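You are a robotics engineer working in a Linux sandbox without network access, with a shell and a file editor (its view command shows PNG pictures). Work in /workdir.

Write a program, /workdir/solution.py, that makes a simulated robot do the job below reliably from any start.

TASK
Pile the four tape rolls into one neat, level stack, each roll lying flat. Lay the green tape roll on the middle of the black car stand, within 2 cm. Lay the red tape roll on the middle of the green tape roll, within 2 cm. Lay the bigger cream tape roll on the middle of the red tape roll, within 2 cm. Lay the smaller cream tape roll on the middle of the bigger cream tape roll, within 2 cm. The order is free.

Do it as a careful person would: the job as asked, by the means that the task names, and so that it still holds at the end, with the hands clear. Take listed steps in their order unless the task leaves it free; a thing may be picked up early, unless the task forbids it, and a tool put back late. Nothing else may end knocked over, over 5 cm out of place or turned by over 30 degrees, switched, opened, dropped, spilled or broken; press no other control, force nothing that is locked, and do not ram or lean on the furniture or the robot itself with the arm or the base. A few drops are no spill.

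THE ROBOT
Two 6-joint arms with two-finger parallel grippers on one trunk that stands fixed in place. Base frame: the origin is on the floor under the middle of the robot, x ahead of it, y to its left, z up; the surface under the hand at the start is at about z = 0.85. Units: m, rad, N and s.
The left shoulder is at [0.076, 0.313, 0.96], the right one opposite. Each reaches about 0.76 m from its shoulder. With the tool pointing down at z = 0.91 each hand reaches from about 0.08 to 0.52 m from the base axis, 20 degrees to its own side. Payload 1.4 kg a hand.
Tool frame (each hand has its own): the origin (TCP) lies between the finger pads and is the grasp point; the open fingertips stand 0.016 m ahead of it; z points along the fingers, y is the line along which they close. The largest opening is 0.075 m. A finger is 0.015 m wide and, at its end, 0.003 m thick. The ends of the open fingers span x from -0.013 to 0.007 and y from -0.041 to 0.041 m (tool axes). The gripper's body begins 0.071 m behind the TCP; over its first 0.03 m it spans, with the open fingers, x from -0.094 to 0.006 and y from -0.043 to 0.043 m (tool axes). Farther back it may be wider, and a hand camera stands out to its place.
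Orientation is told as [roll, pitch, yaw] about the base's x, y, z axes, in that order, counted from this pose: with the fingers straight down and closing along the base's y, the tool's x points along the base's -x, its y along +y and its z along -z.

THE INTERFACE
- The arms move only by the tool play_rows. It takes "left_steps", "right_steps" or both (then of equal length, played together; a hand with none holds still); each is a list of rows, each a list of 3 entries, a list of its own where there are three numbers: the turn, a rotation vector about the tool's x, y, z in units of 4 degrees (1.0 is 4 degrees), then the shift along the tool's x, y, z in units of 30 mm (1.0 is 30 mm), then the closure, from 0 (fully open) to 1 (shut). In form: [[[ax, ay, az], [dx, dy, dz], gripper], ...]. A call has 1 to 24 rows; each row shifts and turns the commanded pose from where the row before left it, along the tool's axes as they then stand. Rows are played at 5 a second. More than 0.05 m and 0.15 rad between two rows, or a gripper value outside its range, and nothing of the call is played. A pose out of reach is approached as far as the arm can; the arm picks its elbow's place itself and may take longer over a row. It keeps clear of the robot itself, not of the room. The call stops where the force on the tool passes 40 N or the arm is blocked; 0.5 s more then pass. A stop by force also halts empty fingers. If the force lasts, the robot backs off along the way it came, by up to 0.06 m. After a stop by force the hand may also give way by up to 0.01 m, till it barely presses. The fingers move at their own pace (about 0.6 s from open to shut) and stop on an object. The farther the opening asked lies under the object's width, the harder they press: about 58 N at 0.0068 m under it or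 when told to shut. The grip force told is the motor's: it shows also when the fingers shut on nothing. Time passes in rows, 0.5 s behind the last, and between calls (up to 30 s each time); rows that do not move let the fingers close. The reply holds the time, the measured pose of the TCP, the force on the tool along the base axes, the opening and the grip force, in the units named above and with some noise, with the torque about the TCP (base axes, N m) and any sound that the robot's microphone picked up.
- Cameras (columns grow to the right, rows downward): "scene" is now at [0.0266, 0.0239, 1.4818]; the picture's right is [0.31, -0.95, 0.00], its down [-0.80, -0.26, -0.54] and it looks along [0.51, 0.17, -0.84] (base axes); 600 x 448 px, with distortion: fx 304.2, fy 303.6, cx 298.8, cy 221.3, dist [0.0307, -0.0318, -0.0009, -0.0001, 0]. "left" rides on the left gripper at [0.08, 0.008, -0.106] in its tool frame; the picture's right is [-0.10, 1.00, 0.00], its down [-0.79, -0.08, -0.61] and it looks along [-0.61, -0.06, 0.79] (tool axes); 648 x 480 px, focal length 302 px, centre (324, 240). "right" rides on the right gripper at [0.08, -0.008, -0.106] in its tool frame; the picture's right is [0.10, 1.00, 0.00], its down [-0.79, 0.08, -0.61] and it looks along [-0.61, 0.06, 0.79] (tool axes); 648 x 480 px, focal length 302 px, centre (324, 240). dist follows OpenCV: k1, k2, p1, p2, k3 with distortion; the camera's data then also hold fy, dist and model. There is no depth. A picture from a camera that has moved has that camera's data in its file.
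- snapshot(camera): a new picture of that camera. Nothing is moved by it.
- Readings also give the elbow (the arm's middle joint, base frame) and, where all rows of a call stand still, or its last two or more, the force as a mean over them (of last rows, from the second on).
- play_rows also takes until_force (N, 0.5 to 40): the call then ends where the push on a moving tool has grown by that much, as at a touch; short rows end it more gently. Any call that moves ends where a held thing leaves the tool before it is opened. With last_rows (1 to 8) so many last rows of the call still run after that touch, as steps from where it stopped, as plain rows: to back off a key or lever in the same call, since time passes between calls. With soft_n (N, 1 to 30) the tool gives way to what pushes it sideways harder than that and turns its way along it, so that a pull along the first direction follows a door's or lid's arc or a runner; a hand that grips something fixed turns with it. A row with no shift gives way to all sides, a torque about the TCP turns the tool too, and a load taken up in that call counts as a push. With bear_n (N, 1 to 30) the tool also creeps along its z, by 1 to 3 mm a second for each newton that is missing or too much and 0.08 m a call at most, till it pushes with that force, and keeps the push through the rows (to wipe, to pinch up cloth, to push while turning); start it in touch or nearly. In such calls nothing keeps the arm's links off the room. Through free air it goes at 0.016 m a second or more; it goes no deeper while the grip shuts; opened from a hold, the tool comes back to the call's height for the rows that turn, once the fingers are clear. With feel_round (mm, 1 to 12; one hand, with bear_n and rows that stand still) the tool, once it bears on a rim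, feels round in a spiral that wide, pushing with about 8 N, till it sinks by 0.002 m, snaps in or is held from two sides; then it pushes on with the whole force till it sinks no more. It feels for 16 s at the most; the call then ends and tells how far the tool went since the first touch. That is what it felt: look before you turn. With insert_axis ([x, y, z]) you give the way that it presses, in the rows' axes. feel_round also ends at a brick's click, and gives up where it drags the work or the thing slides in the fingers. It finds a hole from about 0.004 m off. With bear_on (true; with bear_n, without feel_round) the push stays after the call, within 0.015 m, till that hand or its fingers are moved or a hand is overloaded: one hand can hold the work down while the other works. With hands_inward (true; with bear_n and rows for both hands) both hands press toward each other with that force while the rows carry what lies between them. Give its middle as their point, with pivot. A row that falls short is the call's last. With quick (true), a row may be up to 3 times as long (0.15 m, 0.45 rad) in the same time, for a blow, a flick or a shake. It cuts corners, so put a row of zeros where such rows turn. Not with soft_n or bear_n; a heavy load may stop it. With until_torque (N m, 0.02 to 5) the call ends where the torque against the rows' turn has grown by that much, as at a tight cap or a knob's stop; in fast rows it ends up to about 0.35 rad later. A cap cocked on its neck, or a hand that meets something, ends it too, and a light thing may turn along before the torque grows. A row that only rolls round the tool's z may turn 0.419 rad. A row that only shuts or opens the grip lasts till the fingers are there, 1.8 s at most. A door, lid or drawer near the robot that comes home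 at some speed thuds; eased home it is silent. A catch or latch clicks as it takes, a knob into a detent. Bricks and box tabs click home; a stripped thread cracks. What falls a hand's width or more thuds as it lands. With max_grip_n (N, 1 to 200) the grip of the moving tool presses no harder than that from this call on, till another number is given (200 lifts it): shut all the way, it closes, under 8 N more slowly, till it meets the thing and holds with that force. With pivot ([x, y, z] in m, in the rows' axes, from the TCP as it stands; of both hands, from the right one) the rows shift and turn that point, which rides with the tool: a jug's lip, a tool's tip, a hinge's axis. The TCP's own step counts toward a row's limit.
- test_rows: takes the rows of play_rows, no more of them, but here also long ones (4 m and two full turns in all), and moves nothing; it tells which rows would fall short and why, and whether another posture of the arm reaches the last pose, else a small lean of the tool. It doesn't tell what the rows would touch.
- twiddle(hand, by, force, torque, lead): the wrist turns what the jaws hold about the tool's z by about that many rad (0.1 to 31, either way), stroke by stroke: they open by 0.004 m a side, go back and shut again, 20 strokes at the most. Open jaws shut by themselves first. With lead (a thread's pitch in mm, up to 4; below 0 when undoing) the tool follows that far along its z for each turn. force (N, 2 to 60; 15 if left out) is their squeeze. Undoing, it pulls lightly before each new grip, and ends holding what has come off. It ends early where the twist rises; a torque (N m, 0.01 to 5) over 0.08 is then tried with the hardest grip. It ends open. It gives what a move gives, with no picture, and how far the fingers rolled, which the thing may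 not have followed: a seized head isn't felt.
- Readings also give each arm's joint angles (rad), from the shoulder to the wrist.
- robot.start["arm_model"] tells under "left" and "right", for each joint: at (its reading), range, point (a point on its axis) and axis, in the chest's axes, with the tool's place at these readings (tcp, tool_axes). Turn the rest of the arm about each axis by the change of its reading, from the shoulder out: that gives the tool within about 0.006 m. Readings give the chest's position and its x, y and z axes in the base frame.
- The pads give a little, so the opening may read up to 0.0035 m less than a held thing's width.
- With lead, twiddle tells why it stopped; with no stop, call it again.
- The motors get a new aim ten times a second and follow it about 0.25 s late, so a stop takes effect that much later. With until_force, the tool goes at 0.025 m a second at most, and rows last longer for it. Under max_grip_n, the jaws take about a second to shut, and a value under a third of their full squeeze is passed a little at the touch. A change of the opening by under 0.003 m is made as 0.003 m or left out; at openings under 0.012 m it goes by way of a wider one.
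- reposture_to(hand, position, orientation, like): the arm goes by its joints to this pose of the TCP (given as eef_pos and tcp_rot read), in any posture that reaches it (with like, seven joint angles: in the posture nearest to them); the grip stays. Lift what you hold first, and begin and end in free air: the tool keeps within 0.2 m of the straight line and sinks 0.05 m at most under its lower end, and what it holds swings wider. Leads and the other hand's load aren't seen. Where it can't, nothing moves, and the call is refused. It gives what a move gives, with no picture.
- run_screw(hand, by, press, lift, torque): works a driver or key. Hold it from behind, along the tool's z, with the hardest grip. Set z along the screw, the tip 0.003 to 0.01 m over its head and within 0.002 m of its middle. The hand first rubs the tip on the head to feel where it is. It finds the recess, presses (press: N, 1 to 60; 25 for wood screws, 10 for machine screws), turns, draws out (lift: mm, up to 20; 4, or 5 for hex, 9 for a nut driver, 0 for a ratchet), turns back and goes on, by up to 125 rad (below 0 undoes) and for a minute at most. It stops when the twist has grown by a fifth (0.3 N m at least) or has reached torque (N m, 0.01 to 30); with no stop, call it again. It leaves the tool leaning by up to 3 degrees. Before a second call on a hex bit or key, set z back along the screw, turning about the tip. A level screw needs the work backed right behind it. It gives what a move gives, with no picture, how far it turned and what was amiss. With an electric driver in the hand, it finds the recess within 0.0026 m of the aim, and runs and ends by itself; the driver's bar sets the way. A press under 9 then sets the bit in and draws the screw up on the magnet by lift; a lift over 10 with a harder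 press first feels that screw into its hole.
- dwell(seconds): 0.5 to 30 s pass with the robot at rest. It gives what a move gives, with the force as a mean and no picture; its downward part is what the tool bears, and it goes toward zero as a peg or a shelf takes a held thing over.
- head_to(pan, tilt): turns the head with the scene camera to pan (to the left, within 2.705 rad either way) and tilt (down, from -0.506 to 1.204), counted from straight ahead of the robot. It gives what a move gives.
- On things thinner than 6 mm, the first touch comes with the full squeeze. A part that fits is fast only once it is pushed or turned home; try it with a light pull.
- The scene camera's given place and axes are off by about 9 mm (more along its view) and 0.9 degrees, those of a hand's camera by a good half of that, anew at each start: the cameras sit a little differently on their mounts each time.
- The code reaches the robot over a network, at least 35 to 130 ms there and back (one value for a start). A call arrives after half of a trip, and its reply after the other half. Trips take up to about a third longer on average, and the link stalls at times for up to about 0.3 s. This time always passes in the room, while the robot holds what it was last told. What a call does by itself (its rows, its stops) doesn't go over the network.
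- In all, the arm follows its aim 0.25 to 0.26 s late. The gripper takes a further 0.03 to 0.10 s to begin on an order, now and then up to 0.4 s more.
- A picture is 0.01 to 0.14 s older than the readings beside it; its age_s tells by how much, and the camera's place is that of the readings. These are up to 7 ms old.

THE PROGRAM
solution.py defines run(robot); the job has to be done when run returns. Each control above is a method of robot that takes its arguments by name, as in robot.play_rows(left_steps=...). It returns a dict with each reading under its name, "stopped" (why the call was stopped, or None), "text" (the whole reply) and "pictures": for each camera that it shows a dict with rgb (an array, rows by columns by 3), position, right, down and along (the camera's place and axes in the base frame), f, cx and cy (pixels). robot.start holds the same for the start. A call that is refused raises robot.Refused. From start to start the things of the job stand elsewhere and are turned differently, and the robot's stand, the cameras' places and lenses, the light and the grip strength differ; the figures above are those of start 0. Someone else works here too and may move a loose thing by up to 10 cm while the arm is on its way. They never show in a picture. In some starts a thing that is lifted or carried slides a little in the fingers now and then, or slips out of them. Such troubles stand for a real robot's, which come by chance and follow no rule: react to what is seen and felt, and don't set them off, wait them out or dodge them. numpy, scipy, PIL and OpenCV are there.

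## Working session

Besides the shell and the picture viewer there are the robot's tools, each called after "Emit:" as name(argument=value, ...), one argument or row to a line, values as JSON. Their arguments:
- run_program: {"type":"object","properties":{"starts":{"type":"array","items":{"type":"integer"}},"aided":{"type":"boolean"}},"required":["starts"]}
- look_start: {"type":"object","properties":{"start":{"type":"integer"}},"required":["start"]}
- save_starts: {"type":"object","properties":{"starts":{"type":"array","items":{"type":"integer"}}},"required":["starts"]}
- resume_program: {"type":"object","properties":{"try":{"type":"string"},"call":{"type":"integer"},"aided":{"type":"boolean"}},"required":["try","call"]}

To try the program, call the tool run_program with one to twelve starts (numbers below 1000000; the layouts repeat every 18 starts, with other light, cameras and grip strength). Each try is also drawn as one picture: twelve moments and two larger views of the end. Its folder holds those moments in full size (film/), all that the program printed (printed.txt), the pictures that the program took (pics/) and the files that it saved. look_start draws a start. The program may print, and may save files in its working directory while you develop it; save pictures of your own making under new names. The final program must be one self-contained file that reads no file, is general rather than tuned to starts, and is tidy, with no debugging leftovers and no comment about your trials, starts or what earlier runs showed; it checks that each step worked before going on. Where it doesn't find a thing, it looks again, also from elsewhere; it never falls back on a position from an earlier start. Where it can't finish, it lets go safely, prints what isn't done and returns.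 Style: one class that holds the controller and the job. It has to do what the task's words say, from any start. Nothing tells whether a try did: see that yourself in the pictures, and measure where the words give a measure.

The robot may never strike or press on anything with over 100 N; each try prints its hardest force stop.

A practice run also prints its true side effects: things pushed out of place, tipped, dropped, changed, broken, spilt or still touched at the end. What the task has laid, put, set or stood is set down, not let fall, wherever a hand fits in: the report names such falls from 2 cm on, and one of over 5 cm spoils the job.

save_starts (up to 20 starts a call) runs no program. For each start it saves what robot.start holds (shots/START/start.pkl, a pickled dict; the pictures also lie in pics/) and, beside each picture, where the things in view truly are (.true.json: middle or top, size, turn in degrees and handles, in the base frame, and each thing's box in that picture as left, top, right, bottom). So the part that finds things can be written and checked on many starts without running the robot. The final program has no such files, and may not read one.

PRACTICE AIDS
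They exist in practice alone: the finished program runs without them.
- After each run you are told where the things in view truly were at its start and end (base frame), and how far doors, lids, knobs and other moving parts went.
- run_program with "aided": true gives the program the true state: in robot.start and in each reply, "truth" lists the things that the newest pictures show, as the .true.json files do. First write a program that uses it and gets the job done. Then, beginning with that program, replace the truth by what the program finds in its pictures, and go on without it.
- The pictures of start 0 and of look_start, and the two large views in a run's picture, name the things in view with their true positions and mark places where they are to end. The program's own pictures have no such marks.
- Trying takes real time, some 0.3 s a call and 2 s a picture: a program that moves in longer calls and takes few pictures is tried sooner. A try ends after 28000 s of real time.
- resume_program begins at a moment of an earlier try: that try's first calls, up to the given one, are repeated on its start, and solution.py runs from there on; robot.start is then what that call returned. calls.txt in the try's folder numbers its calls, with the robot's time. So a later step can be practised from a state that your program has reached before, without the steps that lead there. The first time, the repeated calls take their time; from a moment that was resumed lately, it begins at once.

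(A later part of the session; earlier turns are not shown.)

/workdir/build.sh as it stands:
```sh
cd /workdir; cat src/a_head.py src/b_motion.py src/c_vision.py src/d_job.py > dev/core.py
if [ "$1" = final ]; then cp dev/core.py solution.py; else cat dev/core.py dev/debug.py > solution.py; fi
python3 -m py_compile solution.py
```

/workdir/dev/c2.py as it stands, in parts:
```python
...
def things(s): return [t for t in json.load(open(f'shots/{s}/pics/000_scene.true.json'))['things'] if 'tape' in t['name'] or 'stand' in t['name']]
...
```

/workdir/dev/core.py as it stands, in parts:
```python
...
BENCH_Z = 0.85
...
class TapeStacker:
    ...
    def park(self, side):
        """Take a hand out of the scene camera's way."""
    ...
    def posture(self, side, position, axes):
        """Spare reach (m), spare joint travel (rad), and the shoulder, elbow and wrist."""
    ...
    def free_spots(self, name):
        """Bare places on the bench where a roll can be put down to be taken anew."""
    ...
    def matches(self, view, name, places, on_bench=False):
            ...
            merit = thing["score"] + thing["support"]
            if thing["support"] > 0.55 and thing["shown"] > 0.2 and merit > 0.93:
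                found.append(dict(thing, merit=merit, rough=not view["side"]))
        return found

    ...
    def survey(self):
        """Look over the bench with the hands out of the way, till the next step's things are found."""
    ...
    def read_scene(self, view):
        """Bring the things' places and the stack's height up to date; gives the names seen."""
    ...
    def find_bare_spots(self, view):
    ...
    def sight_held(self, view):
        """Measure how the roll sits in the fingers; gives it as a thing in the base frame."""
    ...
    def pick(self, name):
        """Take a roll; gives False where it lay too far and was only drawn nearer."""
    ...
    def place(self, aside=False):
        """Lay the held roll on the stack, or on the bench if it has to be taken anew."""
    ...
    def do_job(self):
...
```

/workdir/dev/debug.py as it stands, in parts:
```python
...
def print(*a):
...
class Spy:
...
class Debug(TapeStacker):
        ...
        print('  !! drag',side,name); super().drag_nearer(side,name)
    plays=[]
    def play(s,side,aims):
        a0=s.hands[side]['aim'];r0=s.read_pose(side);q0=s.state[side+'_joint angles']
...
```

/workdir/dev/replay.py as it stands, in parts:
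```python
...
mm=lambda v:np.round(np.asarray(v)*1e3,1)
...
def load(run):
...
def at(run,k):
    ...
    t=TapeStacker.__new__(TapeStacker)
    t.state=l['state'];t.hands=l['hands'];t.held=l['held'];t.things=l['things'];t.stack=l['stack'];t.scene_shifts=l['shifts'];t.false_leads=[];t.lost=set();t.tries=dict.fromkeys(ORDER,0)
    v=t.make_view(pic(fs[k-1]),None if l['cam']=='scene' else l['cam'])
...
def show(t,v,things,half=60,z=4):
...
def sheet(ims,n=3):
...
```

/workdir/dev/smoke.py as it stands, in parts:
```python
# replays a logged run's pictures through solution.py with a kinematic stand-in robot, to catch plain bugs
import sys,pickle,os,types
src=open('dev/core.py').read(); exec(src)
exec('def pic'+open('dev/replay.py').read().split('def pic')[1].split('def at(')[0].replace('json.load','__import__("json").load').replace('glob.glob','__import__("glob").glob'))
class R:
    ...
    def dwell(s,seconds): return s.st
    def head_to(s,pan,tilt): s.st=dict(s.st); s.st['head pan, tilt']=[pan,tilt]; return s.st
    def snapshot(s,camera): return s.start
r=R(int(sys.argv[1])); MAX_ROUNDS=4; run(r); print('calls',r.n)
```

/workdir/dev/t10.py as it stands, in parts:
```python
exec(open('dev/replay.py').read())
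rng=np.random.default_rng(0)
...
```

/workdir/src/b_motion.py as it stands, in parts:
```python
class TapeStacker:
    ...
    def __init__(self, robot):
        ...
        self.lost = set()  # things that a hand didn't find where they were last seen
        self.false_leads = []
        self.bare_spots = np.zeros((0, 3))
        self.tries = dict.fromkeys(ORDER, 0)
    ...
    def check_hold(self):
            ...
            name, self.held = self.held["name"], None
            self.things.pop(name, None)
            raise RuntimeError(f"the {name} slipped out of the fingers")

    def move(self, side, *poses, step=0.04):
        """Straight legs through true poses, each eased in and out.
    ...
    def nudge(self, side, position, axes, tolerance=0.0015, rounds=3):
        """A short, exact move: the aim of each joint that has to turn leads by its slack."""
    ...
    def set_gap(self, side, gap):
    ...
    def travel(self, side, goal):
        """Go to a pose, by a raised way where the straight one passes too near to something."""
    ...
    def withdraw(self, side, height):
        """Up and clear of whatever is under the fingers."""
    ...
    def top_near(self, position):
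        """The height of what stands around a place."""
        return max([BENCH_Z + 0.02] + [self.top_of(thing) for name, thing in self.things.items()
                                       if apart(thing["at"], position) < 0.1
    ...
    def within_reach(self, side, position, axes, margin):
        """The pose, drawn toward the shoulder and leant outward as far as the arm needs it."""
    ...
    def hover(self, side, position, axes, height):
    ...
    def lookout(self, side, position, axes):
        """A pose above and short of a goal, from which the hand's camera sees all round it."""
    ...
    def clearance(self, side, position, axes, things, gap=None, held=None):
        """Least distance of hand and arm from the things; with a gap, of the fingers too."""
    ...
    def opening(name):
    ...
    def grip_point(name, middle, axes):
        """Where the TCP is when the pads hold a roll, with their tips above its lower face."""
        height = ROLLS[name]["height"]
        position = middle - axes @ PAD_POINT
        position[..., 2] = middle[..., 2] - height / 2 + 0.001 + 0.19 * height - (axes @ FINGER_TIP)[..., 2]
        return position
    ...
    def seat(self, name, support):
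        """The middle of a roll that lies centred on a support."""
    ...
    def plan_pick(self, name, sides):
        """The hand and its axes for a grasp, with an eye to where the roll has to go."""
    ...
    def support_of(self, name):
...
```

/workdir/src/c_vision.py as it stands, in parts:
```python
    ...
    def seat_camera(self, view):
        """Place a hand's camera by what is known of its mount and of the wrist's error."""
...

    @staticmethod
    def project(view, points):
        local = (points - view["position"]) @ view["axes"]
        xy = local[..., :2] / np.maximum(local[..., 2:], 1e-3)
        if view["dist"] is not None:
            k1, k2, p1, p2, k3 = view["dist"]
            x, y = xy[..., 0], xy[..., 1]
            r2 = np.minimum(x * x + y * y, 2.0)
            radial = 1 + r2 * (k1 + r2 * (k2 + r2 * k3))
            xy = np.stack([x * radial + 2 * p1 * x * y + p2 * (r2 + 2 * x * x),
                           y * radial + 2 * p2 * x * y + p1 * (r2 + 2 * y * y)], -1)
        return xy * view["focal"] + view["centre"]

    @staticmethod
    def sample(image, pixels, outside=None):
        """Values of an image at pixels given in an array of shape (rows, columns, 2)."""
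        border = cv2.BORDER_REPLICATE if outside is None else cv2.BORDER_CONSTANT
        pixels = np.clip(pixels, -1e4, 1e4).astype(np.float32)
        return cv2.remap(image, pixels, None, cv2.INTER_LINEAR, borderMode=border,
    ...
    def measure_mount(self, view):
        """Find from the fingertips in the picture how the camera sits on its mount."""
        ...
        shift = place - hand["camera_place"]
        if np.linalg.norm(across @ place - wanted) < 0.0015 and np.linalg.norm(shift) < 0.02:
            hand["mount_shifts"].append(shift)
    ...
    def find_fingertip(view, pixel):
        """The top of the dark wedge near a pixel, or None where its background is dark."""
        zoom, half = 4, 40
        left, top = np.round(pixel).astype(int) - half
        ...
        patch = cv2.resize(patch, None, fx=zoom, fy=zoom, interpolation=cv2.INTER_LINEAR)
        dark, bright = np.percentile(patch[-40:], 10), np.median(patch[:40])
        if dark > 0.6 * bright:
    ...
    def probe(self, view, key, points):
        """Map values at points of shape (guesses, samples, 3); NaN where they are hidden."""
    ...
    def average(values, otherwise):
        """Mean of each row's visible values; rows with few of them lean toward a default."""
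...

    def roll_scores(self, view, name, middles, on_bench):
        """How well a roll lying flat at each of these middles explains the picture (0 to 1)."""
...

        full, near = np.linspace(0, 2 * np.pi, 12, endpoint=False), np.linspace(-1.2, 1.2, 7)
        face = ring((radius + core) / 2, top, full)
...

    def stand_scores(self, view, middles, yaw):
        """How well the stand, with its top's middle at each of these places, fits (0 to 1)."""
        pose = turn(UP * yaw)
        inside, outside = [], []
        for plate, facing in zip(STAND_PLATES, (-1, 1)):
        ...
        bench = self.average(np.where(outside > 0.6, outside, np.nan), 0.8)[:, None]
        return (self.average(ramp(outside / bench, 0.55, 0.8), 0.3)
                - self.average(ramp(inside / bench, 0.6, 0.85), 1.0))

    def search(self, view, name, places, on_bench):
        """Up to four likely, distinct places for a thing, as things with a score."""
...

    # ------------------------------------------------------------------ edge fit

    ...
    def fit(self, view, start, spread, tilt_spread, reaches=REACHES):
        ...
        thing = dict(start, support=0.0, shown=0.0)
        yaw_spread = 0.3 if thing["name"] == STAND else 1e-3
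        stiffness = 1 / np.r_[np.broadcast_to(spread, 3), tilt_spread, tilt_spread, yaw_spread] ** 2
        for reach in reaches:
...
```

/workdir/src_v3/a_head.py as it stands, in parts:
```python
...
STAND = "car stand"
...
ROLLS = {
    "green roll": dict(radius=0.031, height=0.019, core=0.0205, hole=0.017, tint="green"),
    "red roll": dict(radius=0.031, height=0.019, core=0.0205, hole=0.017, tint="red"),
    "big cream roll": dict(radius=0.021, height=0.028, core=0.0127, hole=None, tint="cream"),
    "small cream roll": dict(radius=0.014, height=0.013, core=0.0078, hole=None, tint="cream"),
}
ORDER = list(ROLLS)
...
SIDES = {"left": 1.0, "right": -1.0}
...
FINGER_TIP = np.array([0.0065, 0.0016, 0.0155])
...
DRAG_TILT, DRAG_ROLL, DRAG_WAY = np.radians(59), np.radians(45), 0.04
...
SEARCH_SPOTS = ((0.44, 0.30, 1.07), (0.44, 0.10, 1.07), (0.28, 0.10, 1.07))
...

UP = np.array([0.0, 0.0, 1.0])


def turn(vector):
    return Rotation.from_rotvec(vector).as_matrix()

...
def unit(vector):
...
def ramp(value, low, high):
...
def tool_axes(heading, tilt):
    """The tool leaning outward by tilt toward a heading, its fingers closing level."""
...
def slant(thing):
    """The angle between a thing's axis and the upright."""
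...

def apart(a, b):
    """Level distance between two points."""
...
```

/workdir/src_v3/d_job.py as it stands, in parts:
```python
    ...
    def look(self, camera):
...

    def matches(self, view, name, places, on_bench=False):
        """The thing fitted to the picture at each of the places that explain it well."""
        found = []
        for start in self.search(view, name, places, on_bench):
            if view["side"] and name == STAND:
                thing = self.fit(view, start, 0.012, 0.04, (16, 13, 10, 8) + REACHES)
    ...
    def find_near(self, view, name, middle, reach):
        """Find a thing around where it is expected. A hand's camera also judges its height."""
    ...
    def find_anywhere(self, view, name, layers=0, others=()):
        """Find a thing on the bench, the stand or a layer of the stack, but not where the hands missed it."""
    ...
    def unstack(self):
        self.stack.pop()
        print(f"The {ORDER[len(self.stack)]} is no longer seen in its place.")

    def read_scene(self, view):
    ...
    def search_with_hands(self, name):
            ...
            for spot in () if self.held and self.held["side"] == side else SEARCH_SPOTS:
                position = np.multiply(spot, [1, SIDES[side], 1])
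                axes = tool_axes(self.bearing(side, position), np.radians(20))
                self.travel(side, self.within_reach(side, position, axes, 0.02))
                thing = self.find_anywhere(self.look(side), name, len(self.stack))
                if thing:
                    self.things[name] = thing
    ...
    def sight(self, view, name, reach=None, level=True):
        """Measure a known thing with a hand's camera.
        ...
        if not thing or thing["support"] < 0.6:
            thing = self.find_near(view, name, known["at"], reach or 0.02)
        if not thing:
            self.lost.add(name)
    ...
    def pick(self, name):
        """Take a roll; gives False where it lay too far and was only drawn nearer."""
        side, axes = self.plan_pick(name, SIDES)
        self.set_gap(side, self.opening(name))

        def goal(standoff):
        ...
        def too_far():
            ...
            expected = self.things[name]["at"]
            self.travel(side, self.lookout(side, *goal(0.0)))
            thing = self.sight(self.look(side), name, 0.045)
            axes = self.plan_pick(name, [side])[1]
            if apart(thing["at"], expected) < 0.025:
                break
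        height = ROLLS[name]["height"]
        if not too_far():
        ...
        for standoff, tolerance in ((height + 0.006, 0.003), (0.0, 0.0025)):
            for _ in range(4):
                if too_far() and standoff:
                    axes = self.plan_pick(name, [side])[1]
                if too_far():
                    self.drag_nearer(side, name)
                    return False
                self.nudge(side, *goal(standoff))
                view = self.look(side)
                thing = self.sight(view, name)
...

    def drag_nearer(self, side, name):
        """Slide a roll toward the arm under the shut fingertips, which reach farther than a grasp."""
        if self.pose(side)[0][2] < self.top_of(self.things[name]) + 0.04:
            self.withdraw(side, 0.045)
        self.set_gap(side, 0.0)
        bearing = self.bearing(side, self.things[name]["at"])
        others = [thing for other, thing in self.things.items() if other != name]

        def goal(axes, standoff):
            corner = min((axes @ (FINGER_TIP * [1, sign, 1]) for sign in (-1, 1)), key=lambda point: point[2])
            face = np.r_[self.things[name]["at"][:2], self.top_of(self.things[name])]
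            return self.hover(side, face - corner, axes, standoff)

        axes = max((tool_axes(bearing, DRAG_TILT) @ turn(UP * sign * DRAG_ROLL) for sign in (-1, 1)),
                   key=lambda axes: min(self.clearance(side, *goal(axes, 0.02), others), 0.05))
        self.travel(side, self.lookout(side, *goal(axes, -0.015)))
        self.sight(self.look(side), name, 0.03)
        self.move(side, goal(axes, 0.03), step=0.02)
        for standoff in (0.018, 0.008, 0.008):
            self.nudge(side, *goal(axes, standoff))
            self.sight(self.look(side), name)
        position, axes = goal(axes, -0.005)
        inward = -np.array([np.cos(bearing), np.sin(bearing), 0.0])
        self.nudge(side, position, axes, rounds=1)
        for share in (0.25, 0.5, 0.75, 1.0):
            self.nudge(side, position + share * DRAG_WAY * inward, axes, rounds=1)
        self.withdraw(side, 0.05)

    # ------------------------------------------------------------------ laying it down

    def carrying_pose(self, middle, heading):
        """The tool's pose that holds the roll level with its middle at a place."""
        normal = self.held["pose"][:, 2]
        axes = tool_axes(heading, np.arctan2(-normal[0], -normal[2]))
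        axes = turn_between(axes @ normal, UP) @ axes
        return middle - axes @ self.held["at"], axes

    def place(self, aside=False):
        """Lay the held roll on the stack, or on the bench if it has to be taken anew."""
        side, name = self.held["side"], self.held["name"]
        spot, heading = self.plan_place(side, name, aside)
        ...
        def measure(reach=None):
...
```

```bash
cd /workdir && python3 - <<'E'
def sub(p,old,new,n=1):
    s=open(p).read(); assert s.count(old)>=1,(p,old); assert n!=1 or s.count(old)==1,(p,old,s.count(old)); open(p,'w').write(s.replace(old,new))
A,B,C,D='src/a_head.py','src/b_motion.py','src/c_vision.py','src/d_job.py'
# ---- head
sub(A,'''def apart(a, b):''','''def on_rim(thing):
    return slant(thing) > np.pi / 4


def top_of(thing):
    if thing["name"] == STAND:
        return thing["at"][2]
    roll = ROLLS[thing["name"]]
    return thing["at"][2] + (roll["radius"] if on_rim(thing) else roll["height"] / 2)


def apart(a, b):''')
sub(A,'''UP = np.array([0.0, 0.0, 1.0])
''','''UP = np.array([0.0, 0.0, 1.0])
FLAT = np.eye(3)[None]
STAND_TURNS = Rotation.from_euler("z", np.arange(0, 180, 10)[:, None], degrees=True).as_matrix()
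RIM_TURNS = Rotation.from_euler("yz", [(90, yaw) for yaw in range(0, 180, 20)], degrees=True).as_matrix()
''')
sub(B,'''    @staticmethod
    def top_of(thing):
        return thing["at"][2] + (0.0 if thing["name"] == STAND else ROLLS[thing["name"]]["height"] / 2)

''','')
for p in (B,D):
    s=open(p).read(); open(p,'w').write(s.replace('self.top_of(','top_of('))
sub(B,'''        self.false_leads = []
''','''        self.fallen = set()  # rolls that may have come to stand on their rim
        self.false_leads = []
''')
sub(B,'''            self.things.pop(name, None)
''','''            self.things.pop(name, None)
            self.fallen.add(name)
''')
# ---- vision
sub(C,'np.linalg.norm(shift) < 0.02:','np.linalg.norm(shift) < 0.03:')
sub(C,'zoom, half = 4, 40','zoom, half = 4, 40 if 0 else HALF')
sub(C,'np.percentile(patch[-40:], 10)','np.percentile(patch[-40:], PCT)')
s=open(C).read()
a=s.index('    def roll_scores(');b=s.index('        full, near = np.linspace(0, 2 * np.pi, 12')
s=s[:a]+'''    @staticmethod
    def rings(view, middles, pose):
        """Gives a function for points on circles about a roll's axis, laid out toward the camera."""
        eye = (view["position"] - middles) @ pose
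        toward, axis = unit(eye * [1, 1, 0]) @ pose.T, np.sign(eye[:, 2:]) * pose[:, 2]
        across = np.cross(axis, toward)

        def ring(size, height, angles):
            return (middles + height * axis)[:, None] + size * (
                toward[:, None] * np.cos(angles)[:, None] + across[:, None] * np.sin(angles)[:, None])

        return ring

    def roll_scores(self, view, name, middles, pose, on_bench):
        """How well a roll with its middle at each of these places explains the picture (0 to 1)."""
        roll, ring = ROLLS[name], self.rings(view, middles, pose)
        radius, core, top = roll["radius"], roll["core"], roll["height"] / 2
'''+s[b:]
s=s.replace('''    def stand_scores(self, view, middles, yaw):
        """How well the stand, with its top's middle at each of these places, fits (0 to 1)."""
        pose = turn(UP * yaw)
''','''    def stand_scores(self, view, middles, pose, on_bench):
        """How well the stand, with its top's middle at each of these places, fits (0 to 1)."""
''')
s=s.replace('''        return (self.average(ramp(outside / bench, 0.55, 0.8), 0.3)
                - self.average(ramp(inside / bench, 0.6, 0.85), 1.0))
''','''        turned = 0.0 if on_bench else abs(pose[:, 0] @ self.things[STAND]["pose"][:, 1])
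        return (self.average(ramp(outside / bench, 0.55, 0.8), 0.3)
                - self.average(ramp(inside / bench, 0.6, 0.85), 1.0) - 0.15 * turned)
''')
a=s.index('    def search(self');b=s.index('    # ------------------------------------------------------------------ edge fit')
s=s[:a]+'''    def search(self, view, name, places, poses, on_bench):
        """Up to four likely, distinct places for a thing, as things with a score."""
        scores = np.zeros((len(poses), len(places)))
        for row, pose in zip(scores, poses):
            for part in np.array_split(np.arange(len(places)), len(places) // 10000 + 1):
                part = part[self.promising(view, name, places[part], pose)]
                if len(part) and name == STAND:
                    row[part] = self.stand_scores(view, places[part], pose, on_bench)
                elif len(part):
                    row[part] = self.roll_scores(view, name, places[part], pose, on_bench)
        turns, scores, found = scores.argmax(0), scores.max(0), []
        while len(found) < 4 and scores.max() > self.least_score(view, name):
            best = scores.argmax()
            found.append(dict(name=name, at=places[best], pose=poses[turns[best]], score=scores[best]))
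            scores[np.linalg.norm(places - places[best], axis=1) < 0.02] = 0.0
        return found

    @staticmethod
    def least_score(view, name):
        """The small roll's core is only a few blurred pixels in the scene camera."""
        return 0.4 if name == STAND else 0.18 if name == ORDER[-1] and not view["side"] else 0.3

    def promising(self, view, name, places, pose):
        """A quick test that rules out most places: some of the thing's colour has to be there."""
        ring, cross = self.rings(view, places, pose), np.arange(4) * np.pi / 2
        if name == STAND:
            light = self.probe(view, "light", ring(0.034, 0.0, cross))
            return ((light > 0.75).sum(1) < 3) & (light < 0.75).any(1)
        roll = ROLLS[name]
        if roll["tint"] == "cream":
            return (self.probe(view, "light", ring(0.4 * roll["core"], roll["height"] / 2, cross)) < 0.82).any(1)
        return (self.probe(view, roll["tint"], ring(0.026, roll["height"] / 2, cross)) > 0.4).any(1)

'''+s[b:]
s=s.replace('''        yaw_spread = 0.3 if thing["name"] == STAND else 1e-3
''','''        yaw_spread = 0.3 if thing["name"] == STAND or on_rim(thing) else 1e-3
''')
open(C,'w').write(s)
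# ---- job
sub(D,'''        found = []
        for start in self.search(view, name, places, on_bench):
''','''        starts, found = self.search(view, name, places, STAND_TURNS if name == STAND else FLAT, on_bench), []
        if name in self.fallen:
            raised = places + UP * (ROLLS[name]["radius"] - ROLLS[name]["height"] / 2)
            starts += self.search(view, name, raised, RIM_TURNS, on_bench)
        for start in starts:
''')
sub(D,'''            thing = self.find_near(view, name, known["at"], reach or 0.02)
''','''            sunk = ROLLS[name]["radius"] - ROLLS[name]["height"] / 2 if on_rim(known) else 0.0
            thing = self.find_near(view, name, known["at"] - sunk * UP, reach or 0.02)
''')
sub(D,'''        self.stack.pop()
''','''        self.stack.pop()
        self.fallen.add(ORDER[len(self.stack)])
''')
sub(D,'''                position = np.multiply(spot, [1, SIDES[side], 1])
                axes = tool_axes(self.bearing(side, position), np.radians(20))
                self.travel(side, self.within_reach(side, position, axes, 0.02))
                thing = self.find_anywhere(self.look(side), name, len(self.stack))
''','''                thing = self.find_anywhere(self.look_from(side, spot), name, len(self.stack))
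''')
sub(D,'''    def matches(self''','''    def look_from(self, side, spot):
        position = np.multiply(spot, [1, SIDES[side], 1])
        axes = tool_axes(self.bearing(side, position), np.radians(20))
        self.travel(side, self.within_reach(side, position, axes, 0.02))
        return self.look(side)

    def matches(self''')
sub(D,'''        """Take a roll; gives False where it lay too far and was only drawn nearer."""
        side, axes = self.plan_pick(name, SIDES)
        self.set_gap(side, self.opening(name))
''','''        """Take a roll; gives False where it first had to be tipped over or drawn nearer."""
        side, axes = self.plan_pick(name, SIDES)
        self.set_gap(side, self.opening(name))
        for spot in SEARCH_SPOTS:
            if not self.hands[side]["mount_shifts"]:
                self.look_from(side, spot)
''')
sub(D,'''        height = ROLLS[name]["height"]
        if not too_far():
''','''        if on_rim(thing):
            self.tip_over(side, name, axes)
            return False
        height = ROLLS[name]["height"]
        if not too_far():
''')
s=open(D).read()
a=s.index('    def drag_nearer(');b=s.index('    # ------------------------------------------------------------------ laying it down')
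s=s[:a]+'''    def drag_nearer(self, side, name):
        """Slide a roll toward the arm under the shut fingertips, which reach farther than a grasp."""
        bearing = self.bearing(side, self.things[name]["at"])
        way = -DRAG_WAY * np.array([np.cos(bearing), np.sin(bearing), 0.0])
        self.stroke(side, name, [(tool_axes(bearing, DRAG_TILT) @ turn(UP * sign * DRAG_ROLL), -0.005 * UP, way)
                                 for sign in (-1, 1)])

    def tip_over(self, side, name, axes):
        """Lay down a roll that stands on its rim, by a push along its axis near its top."""
        roll, axis = ROLLS[name], unit(self.things[name]["pose"][:, 2] * [1, 1, 0])
        behind = roll["height"] / 2 + 0.016
        self.stroke(side, name, [(axes, -behind * along - 0.35 * roll["radius"] * UP, (behind + 0.02) * along)
                                 for along in (axis, -axis)])

    def stroke(self, side, name, choices):
        """Bring the shut fingertips down at a roll and draw them along, the way with the most room.

        A choice holds the tool's axes, the tips' first place counted from the roll's top, and their way.
        """
        others = [thing for other, thing in self.things.items() if other != name]

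        def goal(axes, offset, rise=0.0):
            corner = min((axes @ (FINGER_TIP * [1, sign, 1]) for sign in (-1, 1)), key=lambda point: point[2])
            top = np.r_[self.things[name]["at"][:2], top_of(self.things[name])]
            return self.hover(side, top + offset - corner, axes, rise)

        def room(axes, offset, way):
            return min(self.clearance(side, *goal(axes, offset + share * way), others, 0.0) for share in (0, 2))

        axes, offset, way = max(choices, key=lambda choice: room(*choice))
        if self.pose(side)[0][2] < top_of(self.things[name]) + 0.04:
            self.withdraw(side, 0.045)
        self.set_gap(side, 0.0)
        level = offset * [1, 1, 0]
        self.travel(side, self.lookout(side, *goal(axes, level, -0.015)))
        self.sight(self.look(side), name, 0.03)
        self.move(side, goal(axes, level, 0.03), step=0.02)
        for rise in (0.018, 0.008, 0.008):
            self.nudge(side, *goal(axes, level, rise))
            self.sight(self.look(side), name)
        for share in (0.0, 0.25, 0.5, 0.75, 1.0):
            self.nudge(side, *goal(axes, offset + share * way), rounds=1)
        self.withdraw(side, 0.05)

'''+s[b:]
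open(D,'w').write(s)
sub(D,'''            self.travel(side, self.lookout(side, *goal(0.0)))
            measure(0.045)
            if apart(self.things[below]["at"], expected) < 0.025:
                break
        self.move(side, goal(0.045), step=0.02)
''','''            self.travel(side, goal(0.045))
            measure(0.045)
            if apart(self.things[below]["at"], expected) < 0.025:
                break
''')
sub(D,'''        for _ in range(4):
            start, aimed = tcp[2], self.hands[side]["aim"][0][2]
            self.nudge(side, *goal(-0.001), rounds=1)
            tcp = measure()
            above = tcp[2] - goal(0.0)[0][2]
            if above < 0.002 or above < 0.006 and start - tcp[2] < 0.001:
                break
''','''        for _ in range(4):
            start, aimed = tcp[2], self.hands[side]["aim"][0][2]
            self.nudge(side, *goal(-0.001), rounds=1)
            tcp = self.pose(side)[0]
            above = tcp[2] - goal(0.0)[0][2]
            if above < 0.0035 or above < 0.006 and start - tcp[2] < 0.001:
                break
''')
sub('dev/replay.py',"t.lost=set();","t.lost=set();t.fallen=set();")
E
sh build.sh; cat > dev/t11.py <<'E'
exec(open('dev/replay.py').read())
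import os
runs=[d[5:] for d in sorted(glob.glob('runs/014_start*')+glob.glob('runs/015_start*')+glob.glob('runs/011_start*'))]
HALF,PCT=40,10
items=[]
for run in runs:
    L,fs=load(run)
    ks=[l['k'] for l in L if l['cam']!='scene' and not l['held'] and l['state'][l['cam']+'_finger_gap']>0.04][::2]
    for k in ks:
        t,v,l=at(run,k); truth=np.median(L[-1]['hands'][l['cam']]['mount_shifts'],0)
        items.append((run,k,t,{q:v[q] for q in v if q not in('image','green','red','cream','covered','fingers')},truth))
for HALF,PCT in ((40,10),(44,7),(48,6),(54,5)):
    errs=[]
    for run,k,t,v,truth in items:
        h=t.hands[v['side']]; h['mount_shifts']=[]; t.seat_camera(v); t.measure_mount(v)
        errs.append(np.linalg.norm(h['mount_shifts'][0]-truth) if h['mount_shifts'] else np.nan)
    e=np.array(errs); print(HALF,PCT,len(e),np.isfinite(e).mean().round(2),mm(np.sort(e[np.isfinite(e)])[-8:]), 'start20',np.mean([np.isfinite(x) for x,i in zip(e,items) if i[0]=='015_start20']).round(2))
E
python3 dev/t11.py
```

```text
40 10 478 0.46 [0.5 0.5 0.6 0.6 0.7 1.  1.6 1.7] start20 0.39
44 7 478 0.45 [0.5 0.5 0.6 1.  1.  1.1 1.2 1.5] start20 0.39
48 6 478 0.47 [ 1.   1.1  1.1  1.3  1.7  1.7  1.8 10.7] start20 0.44
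54 5 478 0.47 [0.7 0.7 1.  1.1 1.1 1.1 1.3 1.8] start20 0.44
```

```bash
cd /workdir && sed -i 's/zoom, half = 4, 40 if 0 else HALF/zoom, half = 4, 50/; s/patch\[-40:\], PCT/patch[-40:], 5/' src/c_vision.py && sh build.sh && cat > dev/t12.py <<'E'
# wide search for the support from the low (22 mm) pictures
exec(open('dev/replay.py').read())
from multiprocessing import Pool
runs=[d[5:] for d in sorted(glob.glob('runs/014_start*')+glob.glob('runs/015_start*'))]
def job(run):
    rng=np.random.default_rng(1); L,fs=load(run); out=[]
    for a,l,n in zip(L,L[1:],L[2:]):
        if l['held'] and n['held'] and a['held'] and l['cam']!='scene' and a['cam']!='scene':
            t,v,_=at(run,l['k']); below=t.support_of(l['held']['name'])['name']
            roll=t.sight_held(v); h=roll['at'][2]-t.seat(roll['name'],t.things[below])[2]
            if not 0.015<h<0.06 or apart(roll['at'],t.things[below]['at'])>0.02: continue
            good=n['things'][below]['at']; v2=t.behind(v,[roll])
            th=t.find_near(v2,below,good+rng.normal(0,0.007,3),0.045)
            out.append((run,l['k'],below,h,np.nan if th is None else np.linalg.norm(th['at']-good),0 if th is None else th['score']))
    return out
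R=sum(Pool(6).map(job,runs),[])
for n in [STAND]+ORDER[:3]:
    q=[r for r in R if r[2]==n]; e=np.array([r[4] for r in q]); print(n,len(q),'missed',np.isnan(e).sum(),'worst',mm(np.sort(e[np.isfinite(e)])[-4:]),'low scores',np.sort([r[5] for r in q])[:5].round(2))
print([(r[0],r[1],r[2][:3],round(r[3]*1e3),round(r[4]*1e3,1)) for r in R if not r[4]<0.006])
E
nproc; time python3 dev/t12.py; cat > dev/t13.py <<'E'
exec(open('dev/replay.py').read())
run,name=sys.argv[1],[n for n in ORDER if n.startswith(sys.argv[2])][0]; ims=[]
for k in map(int,sys.argv[3:]):
    t,v,l=at(run,k); t.fallen={name}; t0=time.time()
    th=t.find_anywhere(v,name,len(t.stack))
    print(k,l['cam'],'%.1fs'%(time.time()-t0),th and (th['at'],th['pose'][:,2].round(2),'%.2f %.2f'%(th['score'],th['support'])))
    if th: ims.append(show(t,v,[th],half=40,z=4))
if ims: sheet(ims,6)
E
python3 dev/t13.py 015_start22 big 42 43 44 45 46 47 48 49 50
```

```text
2
car stand 19 missed 0 worst [2.9 3.2 3.5 3.8] low scores [0.5  0.66 0.67 0.68 0.75]
green roll 17 missed 0 worst [0.5 0.7 0.7 6.9] low scores [0.96 0.96 0.96 0.98 0.98]
red roll 17 missed 0 worst [0.2 0.2 0.2 0.2] low scores [0.72 0.79 0.8  0.84 0.84]
big cream roll 17 missed 0 worst [0.5 0.6 0.6 1.1] low scores [0.86 0.89 0.98 0.98 0.99]
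[('015_start28', 30, 'gre', 20, np.float64(6.9))]
42 scene 7.7s None
43 scene 6.8s None
44 scene 7.2s None
45 left 2.8s (array([0.6304, 0.0519, 0.8616]), array([-0.07,  1.  ,  0.02]), '0.51 0.97')
46 left 4.4s (array([0.622 , 0.052 , 0.8675]), array([-0.08,  1.  ,  0.01]), '0.36 0.84')
47 left 5.0s (array([ 0.6458, -0.4817,  0.871 ]), array([-0.99,  0.11, -0.  ]), '0.71 0.60')
48 right 3.5s (array([0.6057, 0.0518, 0.8584]), array([-0.09,  1.  , -0.01]), '0.50 0.95')
49 right 3.3s (array([0.623 , 0.0589, 0.8678]), array([-0.09,  1.  , -0.01]), '0.40 0.90')
50 right 4.5s None
real	0m13.851s
user	0m26.669s
sys	0m0.541s
```

View /tmp/h.png

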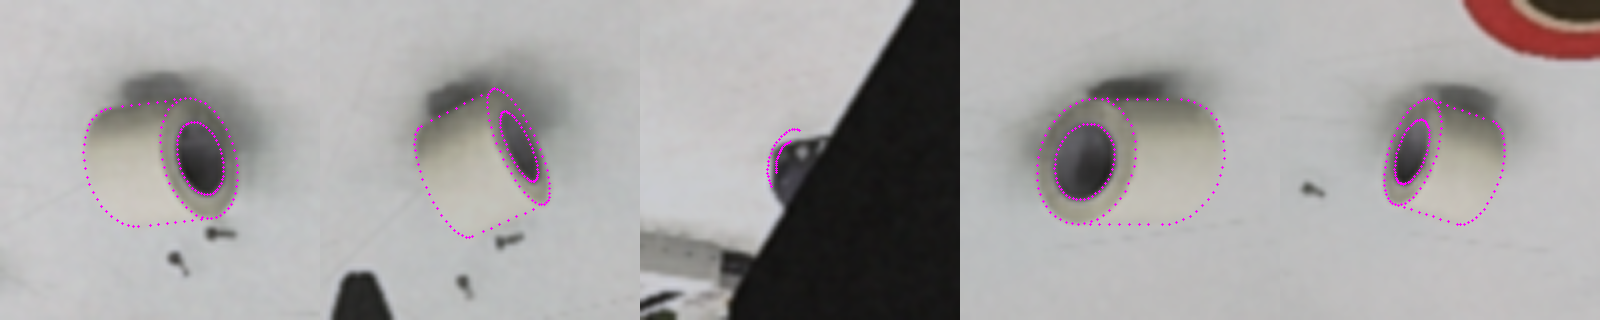

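```bash
cd /workdir && python3 - <<'E'
def sub(p,old,new,n=1):
    s=open(p).read(); assert s.count(old)==1,(p,old,s.count(old)); open(p,'w').write(s.replace(old,new))
D='src/d_job.py'
sub(D,'''            if thing["support"] > 0.55 and thing["shown"] > 0.2 and merit > 0.93:
''','''            least_shown = 0.6 if view["side"] and on_bench else 0.2
            if thing["support"] > 0.55 and thing["shown"] > least_shown and merit > 0.93:
''')
sub('dev/debug.py','''    plays=[]
''','''    def tip_over(s,side,name,axes):
        print('  !! topple',side,name,s.things[name]['pose'][:,2].round(2)); super().tip_over(side,name,axes)
    plays=[]
''')
E
sh build.sh; cat > dev/exp5.py <<'E'

# ---------------- rolls stood on their rims
class Abort(Exception): pass
class Exp(Debug):
    fails=0;force=False
    def tilt_costs(s,tilts): return 30*np.abs(tilts-0.84) if s.force else Debug.tilt_costs(tilts)
    def search_with_hands(s,name):
        print('  !! hand search',name)
        try: return super().search_with_hands(name)
        except RuntimeError:
            s.fails+=1; raise Abort()
    def stand_up(s,name,rng):
        s.survey()
        s.force=True; support=s.support_of; s.support_of=lambda n:s.things[STAND]
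        try:
            if not s.pick(name): return
            side=s.held['side']; R=ROLLS[name]['radius']; best=[]
            for spot in s.free_spots(name):
                for sw in np.radians([-70,-50,-25,0,25,50,70]):
                    m=np.r_[spot[:2],BENCH_Z+R+0.002]; n=s.held['pose'][:,2]; hd=s.bearing(side,m)+sw
                    axes=tool_axes(hd,np.arctan2(-n[0],-n[2])-np.pi/2); p=m-axes@s.held['at']
                    re,tr,_=s.posture(side,p,axes); tr2=s.posture(side,p+0.05*UP,axes)[1]
                    room=s.clearance(side,p+0.03*UP,axes,[t for k,t in s.things.items() if k!=name],0.075)
                    if re>0.02 and min(tr,tr2)>0.04 and room>0.02 and spot[0]>0.35: best.append((rng.random(),p,axes))
            print('  options',len(best))
            if not best: s.place(aside=True); return
            _,p,axes=max(best,key=lambda b:b[0])
            p=p+UP*(s.things[name]['at'][2]-BENCH_Z-ROLLS[name]['height']/2+0.001)
            s.move(side,s.hover(side,*s.pose(side),0.10),(p+0.13*UP,tool_axes(s.bearing(side,p),0.2)),(p+0.06*UP,axes),step=0.03)
            s.move(side,(p+0.012*UP,axes),step=0.015); s.nudge(side,p,axes,rounds=2)
            s.held=None; s.things.pop(name); s.set_gap(side,s.opening(name)); s.withdraw(side,0.06)
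            s.move(side,(s.pose(side)[0]+0.05*UP,tool_axes(s.bearing(side,p),0.2)))
            s.things[name]=dict(name=name,at=np.r_[p[:2],BENCH_Z+R],pose=turn(axes[:,1]*np.pi/2)); s.fallen.add(name); print('  !! stood',name,p)
        finally: s.force=False; s.support_of=support
    def survey0(s):
        for side in SIDES: s.park(side)
        s.robot.head_to(pan=0.0,tilt=0.92); s.state=s.robot.dwell(seconds=0.5)
        v=s.look('scene'); s.bare_spots=s.find_bare_spots(v); s.read_scene(v)
MAX_ROUNDS=14
def run(robot):
    d=Exp(Spy(robot)); rng=np.random.default_rng(int(abs(robot.start['left_eef_pos'][0]*1e4+robot.start['left_force'][0]*77)))
    try:
        d.survey=d.survey0
        for name in ORDER:
            try: d.stand_up(name,rng)
            except RuntimeError as e: print('Trouble',e)
        d.survey(); del d.survey
        for side in SIDES:
            for spot in SEARCH_SPOTS: d.look_from(side,spot)
            d.park(side)
        print('  !! job begins'); d.things={}
        d.do_job()
    except Abort: print('Not done: aborted')
    except Exception: print(traceback.format_exc()); raise
    finally: pickle.dump(d.log,open('log.pkl','wb')); pickle.dump(d.plays,open('plays.pkl','wb'))
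E
cat dev/core.py dev/debug.py dev/exp5.py > solution.py; python3 dev/smoke.py 14 2>&1 | tail -3; cat > /tmp/sm.py <<'E'
src=open('dev/smoke.py').read().replace("dev/core.py","solution.py").replace("r=R(int(sys.argv[1])); MAX_ROUNDS=4; run(r); print('calls',r.n)","")
import os; exec(src); r=R(0); os.chdir('/tmp'); MAX_ROUNDS=1; run(r)
E
python3 /tmp/sm.py; tail -5 out.txt | cut -c1-200; rm -f out.txt
```

```text
Looking again: the fingers don't get round the green roll.
Not done: laying the green roll, the red roll, the big cream roll, the small cream roll.
calls 120
    green roll: [0.4262 0.1779 0.8541] d [ 0.  -0.   0.1] sl 0 sup 0.94 shown 1.00 sc 0.91 lean [-0.8  0.4  0. ] 
Looking again: the fingers don't get round the green roll.
   !! 156 
   !! 157 
Not done: laying the green roll, the red roll, the big cream roll, the small cream roll.
```

Emit:
run_program(
  starts=[36,37,38,39],
  aided=true,
)

```text
start 36: the program ran to its end; ended at 475 s after 305 calls; force stops 0; side effects: none; picture: runs/016_start36/film.png
truly, at the start (base frame, m): insulating tape middle [0.419, 0.176, 0.859], turned 130.0 degrees; car stand middle [0.474, -0.004, 0.876], turned 24.0 degrees; insulating tape middle [0.534, 0.21, 0.859], turned -52.0 degrees; masking tape roll middle [0.599, 0.036, 0.864], turned 51.0 degrees; lining tape roll middle [0.621, -0.097, 0.856], turned 148.0 degrees; front left wheel middle [0.737, -0.302, 0.88], turned to -0.0 degrees (shut 0.0, open 360.0); suspension arm middle [0.764, -0.278, 0.874], turned to -0.0 degrees (shut 0.0, open 7.0); servo lead middle [0.771, -0.363, 0.861], turned to -0.0 degrees (shut 0.0, open 50.0); suspension arm middle [0.805, -0.229, 0.874], turned to -0.0 degrees (shut 0.0, open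 7.0); spare wheel middle [0.615, 0.585, 0.863], turned -50.0 degrees; steering knuckle middle [0.818, -0.203, 0.881], turned to 0.0 degrees (shut 0.0, open 16.0); front right wheel middle [0.823, -0.198, 0.88], turned to 0.0 degrees (shut 0.0, open 360.0); spare wheel middle [0.6, 0.675, 0.863], turned -90.0 degrees
truly, at the end (base frame, m): insulating tape middle [0.476, -0.007, 0.911], turned 77.0 degrees; car stand middle [0.474, -0.004, 0.876], turned 24.0 degrees; insulating tape middle [0.476, -0.006, 0.93], turned -87.0 degrees; masking tape roll middle [0.476, -0.006, 0.954], turned 73.0 degrees; lining tape roll middle [0.474, -0.008, 0.974], turned 163.0 degrees; spare wheel middle [0.615, 0.585, 0.863], turned -50.0 degrees; spare shock absorber middle [0.654, 0.488, 0.856], turned -78.0 degrees; spare wheel middle [0.6, 0.675, 0.863], turned -90.0 degrees
truly, parts that move: front left wheel turns from 0 (shut) to 360 (open) degrees: -0 at the start, -0 to -0 on the way, -0 at the end; suspension arm turns from 0 (shut) to 7 (open) degrees: -0 at the start, -0 to -0 on the way, -0 at the end; servo lead turns from 0 (shut) to 50 (open) degrees: -0 at the start, -0 to -0 on the way, -0 at the end; suspension arm turns from 0 (shut) to 7 (open) degrees: -0 at the start, -0 to -0 on the way, -0 at the end; steering knuckle turns from 0 (shut) to 16 (open) degrees: 0 at the start, 0 to 0 on the way, 0 at the end; front right wheel turns from 0 (shut) to 360 (open) degrees: 0 at the start, 0 to 0 on the way, 0 at the end; pickup wheel turns from 0 (shut) to 360 (open) degrees: -0 at the start, -0 to -0 on the way, -0 at the end; suspension arm turns from 0 (shut) to 7 (open) degrees: -0 at the start, -0 to -0 on the way, -0 at the end

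start 37: the program ran to its end; ended at 513 s after 329 calls; force stops 0; side effects: none; picture: runs/016_start37/film.png
truly, at the start (base frame, m): insulating tape middle [0.378, 0.114, 0.859], turned -102.0 degrees; car stand middle [0.4, -0.109, 0.876], turned -130.0 degrees; insulating tape middle [0.529, 0.133, 0.859], turned 45.0 degrees; masking tape roll middle [0.599, 0.04, 0.864], turned -129.0 degrees; lining tape roll middle [0.58, -0.059, 0.856], turned 85.0 degrees; M3 by 10 screw middle [0.563, -0.235, 0.852], turned 40.0 degrees; M3 by 8 screw middle [0.576, -0.218, 0.852], turned -70.0 degrees; front left wheel middle [0.687, -0.352, 0.88], turned to -0.0 degrees (shut 0.0, open 360.0); suspension arm middle [0.714, -0.328, 0.874], turned to -0.0 degrees (shut 0.0, open 7.0); servo lead middle [0.721, -0.413, 0.861], turned to -0.0 degrees (shut 0.0, open 50.0); suspension arm middle [0.755, -0.279, 0.874], turned to -0.0 degrees (shut 0.0, open 7.0); spare wheel middle [0.565, 0.535, 0.863], turned -50.0 degrees; spare wheel middle [0.55, 0.625, 0.863], turned -90.0 degrees; front right wheel middle [0.773, -0.248, 0.88], turned to 0.0 degrees (shut 0.0, open 360.0); used cable tie middle [0.581, 0.364, 0.852], turned -70.0 degrees; M3 by 12 screw middle [0.655, -0.001, 0.852], turned -15.0 degrees
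truly, at the end (base frame, m): insulating tape middle [0.405, -0.111, 0.911], turned -122.0 degrees; car stand middle [0.4, -0.109, 0.876], turned -130.0 degrees; insulating tape middle [0.401, -0.111, 0.93], turned 8.0 degrees; masking tape roll middle [0.403, -0.111, 0.954], turned -154.0 degrees; lining tape roll middle [0.405, -0.111, 0.974], turned 88.0 degrees; spare wheel middle [0.565, 0.535, 0.863], turned -50.0 degrees; spare shock absorber middle [0.604, 0.438, 0.856], turned -78.0 degrees; M3 by 10 screw middle [0.563, -0.235, 0.852], turned 40.0 degrees; spare wheel middle [0.55, 0.625, 0.863], turned -90.0 degrees; spare wheel middle [0.645, 0.5, 0.863], turned 30.0 degrees; spare shock absorber middle [0.663, 0.391, 0.856], turned -23.0 degrees; front left wheel middle [0.687, -0.352, 0.88], turned to -0.0 degrees (shut 0.0, open 360.0); spare wheel middle [0.638, 0.605, 0.863], turned -10.0 degrees
truly, parts that move: front left wheel turns from 0 (shut) to 360 (open) degrees: -0 at the start, -0 to -0 on the way, -0 at the end; suspension arm turns from 0 (shut) to 7 (open) degrees: -0 at the start, -0 to -0 on the way, -0 at the end; servo lead turns from 0 (shut) to 50 (open) degrees: -0 at the start, -0 to -0 on the way, -0 at the end; suspension arm turns from 0 (shut) to 7 (open) degrees: -0 at the start, -0 to -0 on the way, -0 at the end; front right wheel turns from 0 (shut) to 360 (open) degrees: 0 at the start, 0 to 0 on the way, 0 at the end; pickup wheel turns from 0 (shut) to 360 (open) degrees: -0 at the start, -0 to -0 on the way, -0 at the end; pickup wheel turns from 0 (shut) to 360 (open) degrees: -0 at the start, -0 to -0 on the way, -0 at the end; pickup wheel turns from 0 (shut) to 360 (open) degrees: -0 at the start, -0 to -0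 on the way, -0 at the end

start 38: the program ran to its end; ended at 405 s after 248 calls; force stops 0; side effects: none; picture: runs/016_start38/film.png
truly, at the start (base frame, m): insulating tape middle [0.417, 0.166, 0.859], turned 71.0 degrees; car stand middle [0.455, 0.006, 0.876], turned 166.0 degrees; insulating tape middle [0.515, 0.193, 0.859], turned -80.0 degrees; masking tape roll middle [0.623, -0.03, 0.864], turned -3.0 degrees; lining tape roll middle [0.599, -0.116, 0.856], turned 48.0 degrees; M3 by 10 screw middle [0.613, -0.235, 0.852], turned 40.0 degrees; M3 by 8 screw middle [0.626, -0.218, 0.852], turned -70.0 degrees; front left wheel middle [0.737, -0.352, 0.88], turned to -0.0 degrees (shut 0.0, open 360.0); steering knuckle middle [0.742, -0.347, 0.881], turned to 0.0 degrees (shut 0.0, open 16.0); suspension arm middle [0.764, -0.328, 0.874], turned to -0.0 degrees (shut 0.0, open 7.0); servo lead middle [0.771, -0.413, 0.861], turned to -0.0 degrees (shut 0.0, open 50.0); suspension arm middle [0.805, -0.279, 0.874], turned to -0.0 degrees (shut 0.0, open 7.0); steering knuckle middle [0.818, -0.253, 0.881], turned to 0.0 degrees (shut 0.0, open 16.0); front right wheel middle [0.823, -0.248, 0.88], turned to 0.0 degrees (shut 0.0, open 360.0); M3 by 12 screw middle [0.705, -0.001, 0.852], turned -15.0 degrees; pickup wheel middle [0.793, -0.094, 0.878], turned to -0.0 degrees (shut 0.0, open 360.0)
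truly, at the end (base frame, m): insulating tape middle [0.455, 0.005, 0.911], turned 39.0 degrees; car stand middle [0.455, 0.006, 0.876], turned 166.0 degrees; insulating tape middle [0.454, 0.006, 0.93], turned -109.0 degrees; masking tape roll middle [0.455, 0.006, 0.954], turned 1.0 degrees; lining tape roll middle [0.453, 0.006, 0.974], turned 73.0 degrees; spare wheel middle [0.615, 0.535, 0.863], turned -50.0 degrees; spare shock absorber middle [0.654, 0.438, 0.856], turned -78.0 degrees; spare wheel middle [0.6, 0.625, 0.863], turned -90.0 degrees
truly, parts that move: front left wheel turns from 0 (shut) to 360 (open) degrees: -0 at the start, -0 to -0 on the way, -0 at the end; steering knuckle turns from 0 (shut) to 16 (open) degrees: 0 at the start, 0 to 0 on the way, 0 at the end; suspension arm turns from 0 (shut) to 7 (open) degrees: -0 at the start, -0 to -0 on the way, -0 at the end; servo lead turns from 0 (shut) to 50 (open) degrees: -0 at the start, -0 to -0 on the way, -0 at the end; suspension arm turns from 0 (shut) to 7 (open) degrees: -0 at the start, -0 to -0 on the way, -0 at the end; steering knuckle turns from 0 (shut) to 16 (open) degrees: 0 at the start, 0 to 0 on the way, 0 at the end; front right wheel turns from 0 (shut) to 360 (open) degrees: 0 at the start, 0 to 0 on the way, 0 at the end; pickup wheel turns from 0 (shut) to 360 (open) degrees: -0 at the start, -0 to -0 on the way, -0 at the end

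start 39: the program ran to its end; ended at 425 s after 304 calls; force stops 0; side effects: none; picture: runs/016_start39/film.png
truly, at the start (base frame, m): insulating tape middle [0.452, 0.253, 0.859], turned 152.0 degrees; car stand middle [0.37, 0.056, 0.876], turned 130.0 degrees; insulating tape middle [0.543, 0.217, 0.859], turned 86.0 degrees; masking tape roll middle [0.568, 0.026, 0.864], turned 176.0 degrees; lining tape roll middle [0.625, -0.006, 0.856], turned -92.0 degrees; M3 by 10 screw middle [0.563, -0.185, 0.852], turned 40.0 degrees; front left wheel middle [0.687, -0.302, 0.88], turned to -0.0 degrees (shut 0.0, open 360.0); suspension arm middle [0.714, -0.278, 0.874], turned to -0.0 degrees (shut 0.0, open 7.0); servo lead middle [0.721, -0.363, 0.861], turned to -0.0 degrees (shut 0.0, open 50.0); servo lead middle [0.735, -0.355, 0.888], turned to 0.0 degrees (shut 0.0, open 50.0); suspension arm middle [0.755, -0.229, 0.874], turned to -0.0 degrees (shut 0.0, open 7.0); steering knuckle middle [0.768, -0.203, 0.881], turned to 0.0 degrees (shut 0.0, open 16.0); front right wheel middle [0.773, -0.198, 0.88], turned to 0.0 degrees (shut 0.0, open 360.0); rally car chassis middle [0.803, -0.31, 0.911], turned -39.0 degrees; battery pack middle [0.823, -0.285, 0.871], turned 141.0 degrees; rally car shell middle [0.752, -0.493, 0.89], turned -27.0 degrees
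truly, at the end (base frame, m): insulating tape middle [0.372, 0.058, 0.911], turned 122.0 degrees; car stand middle [0.37, 0.056, 0.876], turned 130.0 degrees; insulating tape middle [0.372, 0.057, 0.93], turned 58.0 degrees; masking tape roll middle [0.371, 0.057, 0.954], turned -166.0 degrees; lining tape roll middle [0.37, 0.057, 0.974], turned -69.0 degrees; spare wheel middle [0.565, 0.585, 0.863], turned -50.0 degrees; spare shock absorber middle [0.604, 0.488, 0.856], turned -78.0 degrees; spare wheel middle [0.55, 0.675, 0.863], turned -90.0 degrees; spare wheel middle [0.645, 0.55, 0.863], turned 30.0 degrees; spare shock absorber middle [0.663, 0.441, 0.856], turned -23.0 degrees; M3 by 8 screw middle [0.576, -0.168, 0.852], turned -70.0 degrees
truly, parts that move: front left wheel turns from 0 (shut) to 360 (open) degrees: -0 at the start, -0 to -0 on the way, -0 at the end; suspension arm turns from 0 (shut) to 7 (open) degrees: -0 at the start, -0 to -0 on the way, -0 at the end; servo lead turns from 0 (shut) to 50 (open) degrees: -0 at the start, -0 to -0 on the way, -0 at the end; servo lead turns from 0 (shut) to 50 (open) degrees: 0 at the start, 0 to 0 on the way, 0 at the end; suspension arm turns from 0 (shut) to 7 (open) degrees: -0 at the start, -0 to -0 on the way, -0 at the end; steering knuckle turns from 0 (shut) to 16 (open) degrees: 0 at the start, 0 to 0 on the way, 0 at the end; front right wheel turns from 0 (shut) to 360 (open) degrees: 0 at the start, 0 to 0 on the way, 0 at the end; pickup wheel turns from 0 (shut) to 360 (open) degrees: -0 at the start, -0 to -0 on the way, -0 at the end
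```

```bash
cd /workdir; for d in runs/016_start*; do echo $d; grep -E "options|stood|job begins|topple|Looking|Trouble|hand search|Not done|four rolls" $d/out.txt | cut -c1-120 | tr '\n' ';'; echo; grep -B8 "job begins" $d/out.txt | grep " scene \[" | cut -c1-220; done
```

```text
runs/016_start36
  options 0;  options 0;  options 0;  options 0;  !! job begins;The four rolls are stacked on the car stand.;
 #28 call 162 t=245 scene [('i', 0.389, -0.23, 0.859), ('c', 0.474, -0.004, 0.876), ('i', 0.392, 0.118, 0.859), ('m', 0.392, -0.151, 0.864), ('l', 0.39, -0.36, 0.856)]
runs/016_start37
  options 0;  options 0;  options 0;  options 0;  !! job begins;Looking again: the small cream roll is not where it was.;The four rolls are stacked on the car stand.;
 #22 call 139 t=212 scene [('i', 0.364, 0.029, 0.859), ('c', 0.4, -0.109, 0.876), ('i', 0.363, 0.15, 0.859), ('m', 0.364, 0.24, 0.864), ('l', 0.363, 0.36, 0.856)]
runs/016_start38
Trouble the green roll is not where it was;  options 0;  options 0;  options 0;  !! job begins;The four rolls are stacked on the car stand.;
 #19 call 111 t=174 scene [('i', 0.427, 0.252, 0.859), ('c', 0.455, 0.006, 0.876), ('i', 0.401, -0.23, 0.859), ('m', 0.395, -0.36, 0.864), ('l', 0.395, -0.121, 0.856)]
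runs/016_start39
  options 0;  options 0;  options 0;  options 0;  !! job begins;The four rolls are stacked on the car stand.;
 #23 call 153 t=216 scene [('i', 0.326, -0.152, 0.859), ('c', 0.37, 0.056, 0.876), ('i', 0.358, 0.21, 0.859), ('m', 0.36, -0.361, 0.864), ('l', 0.363, -0.241, 0.856)]
```

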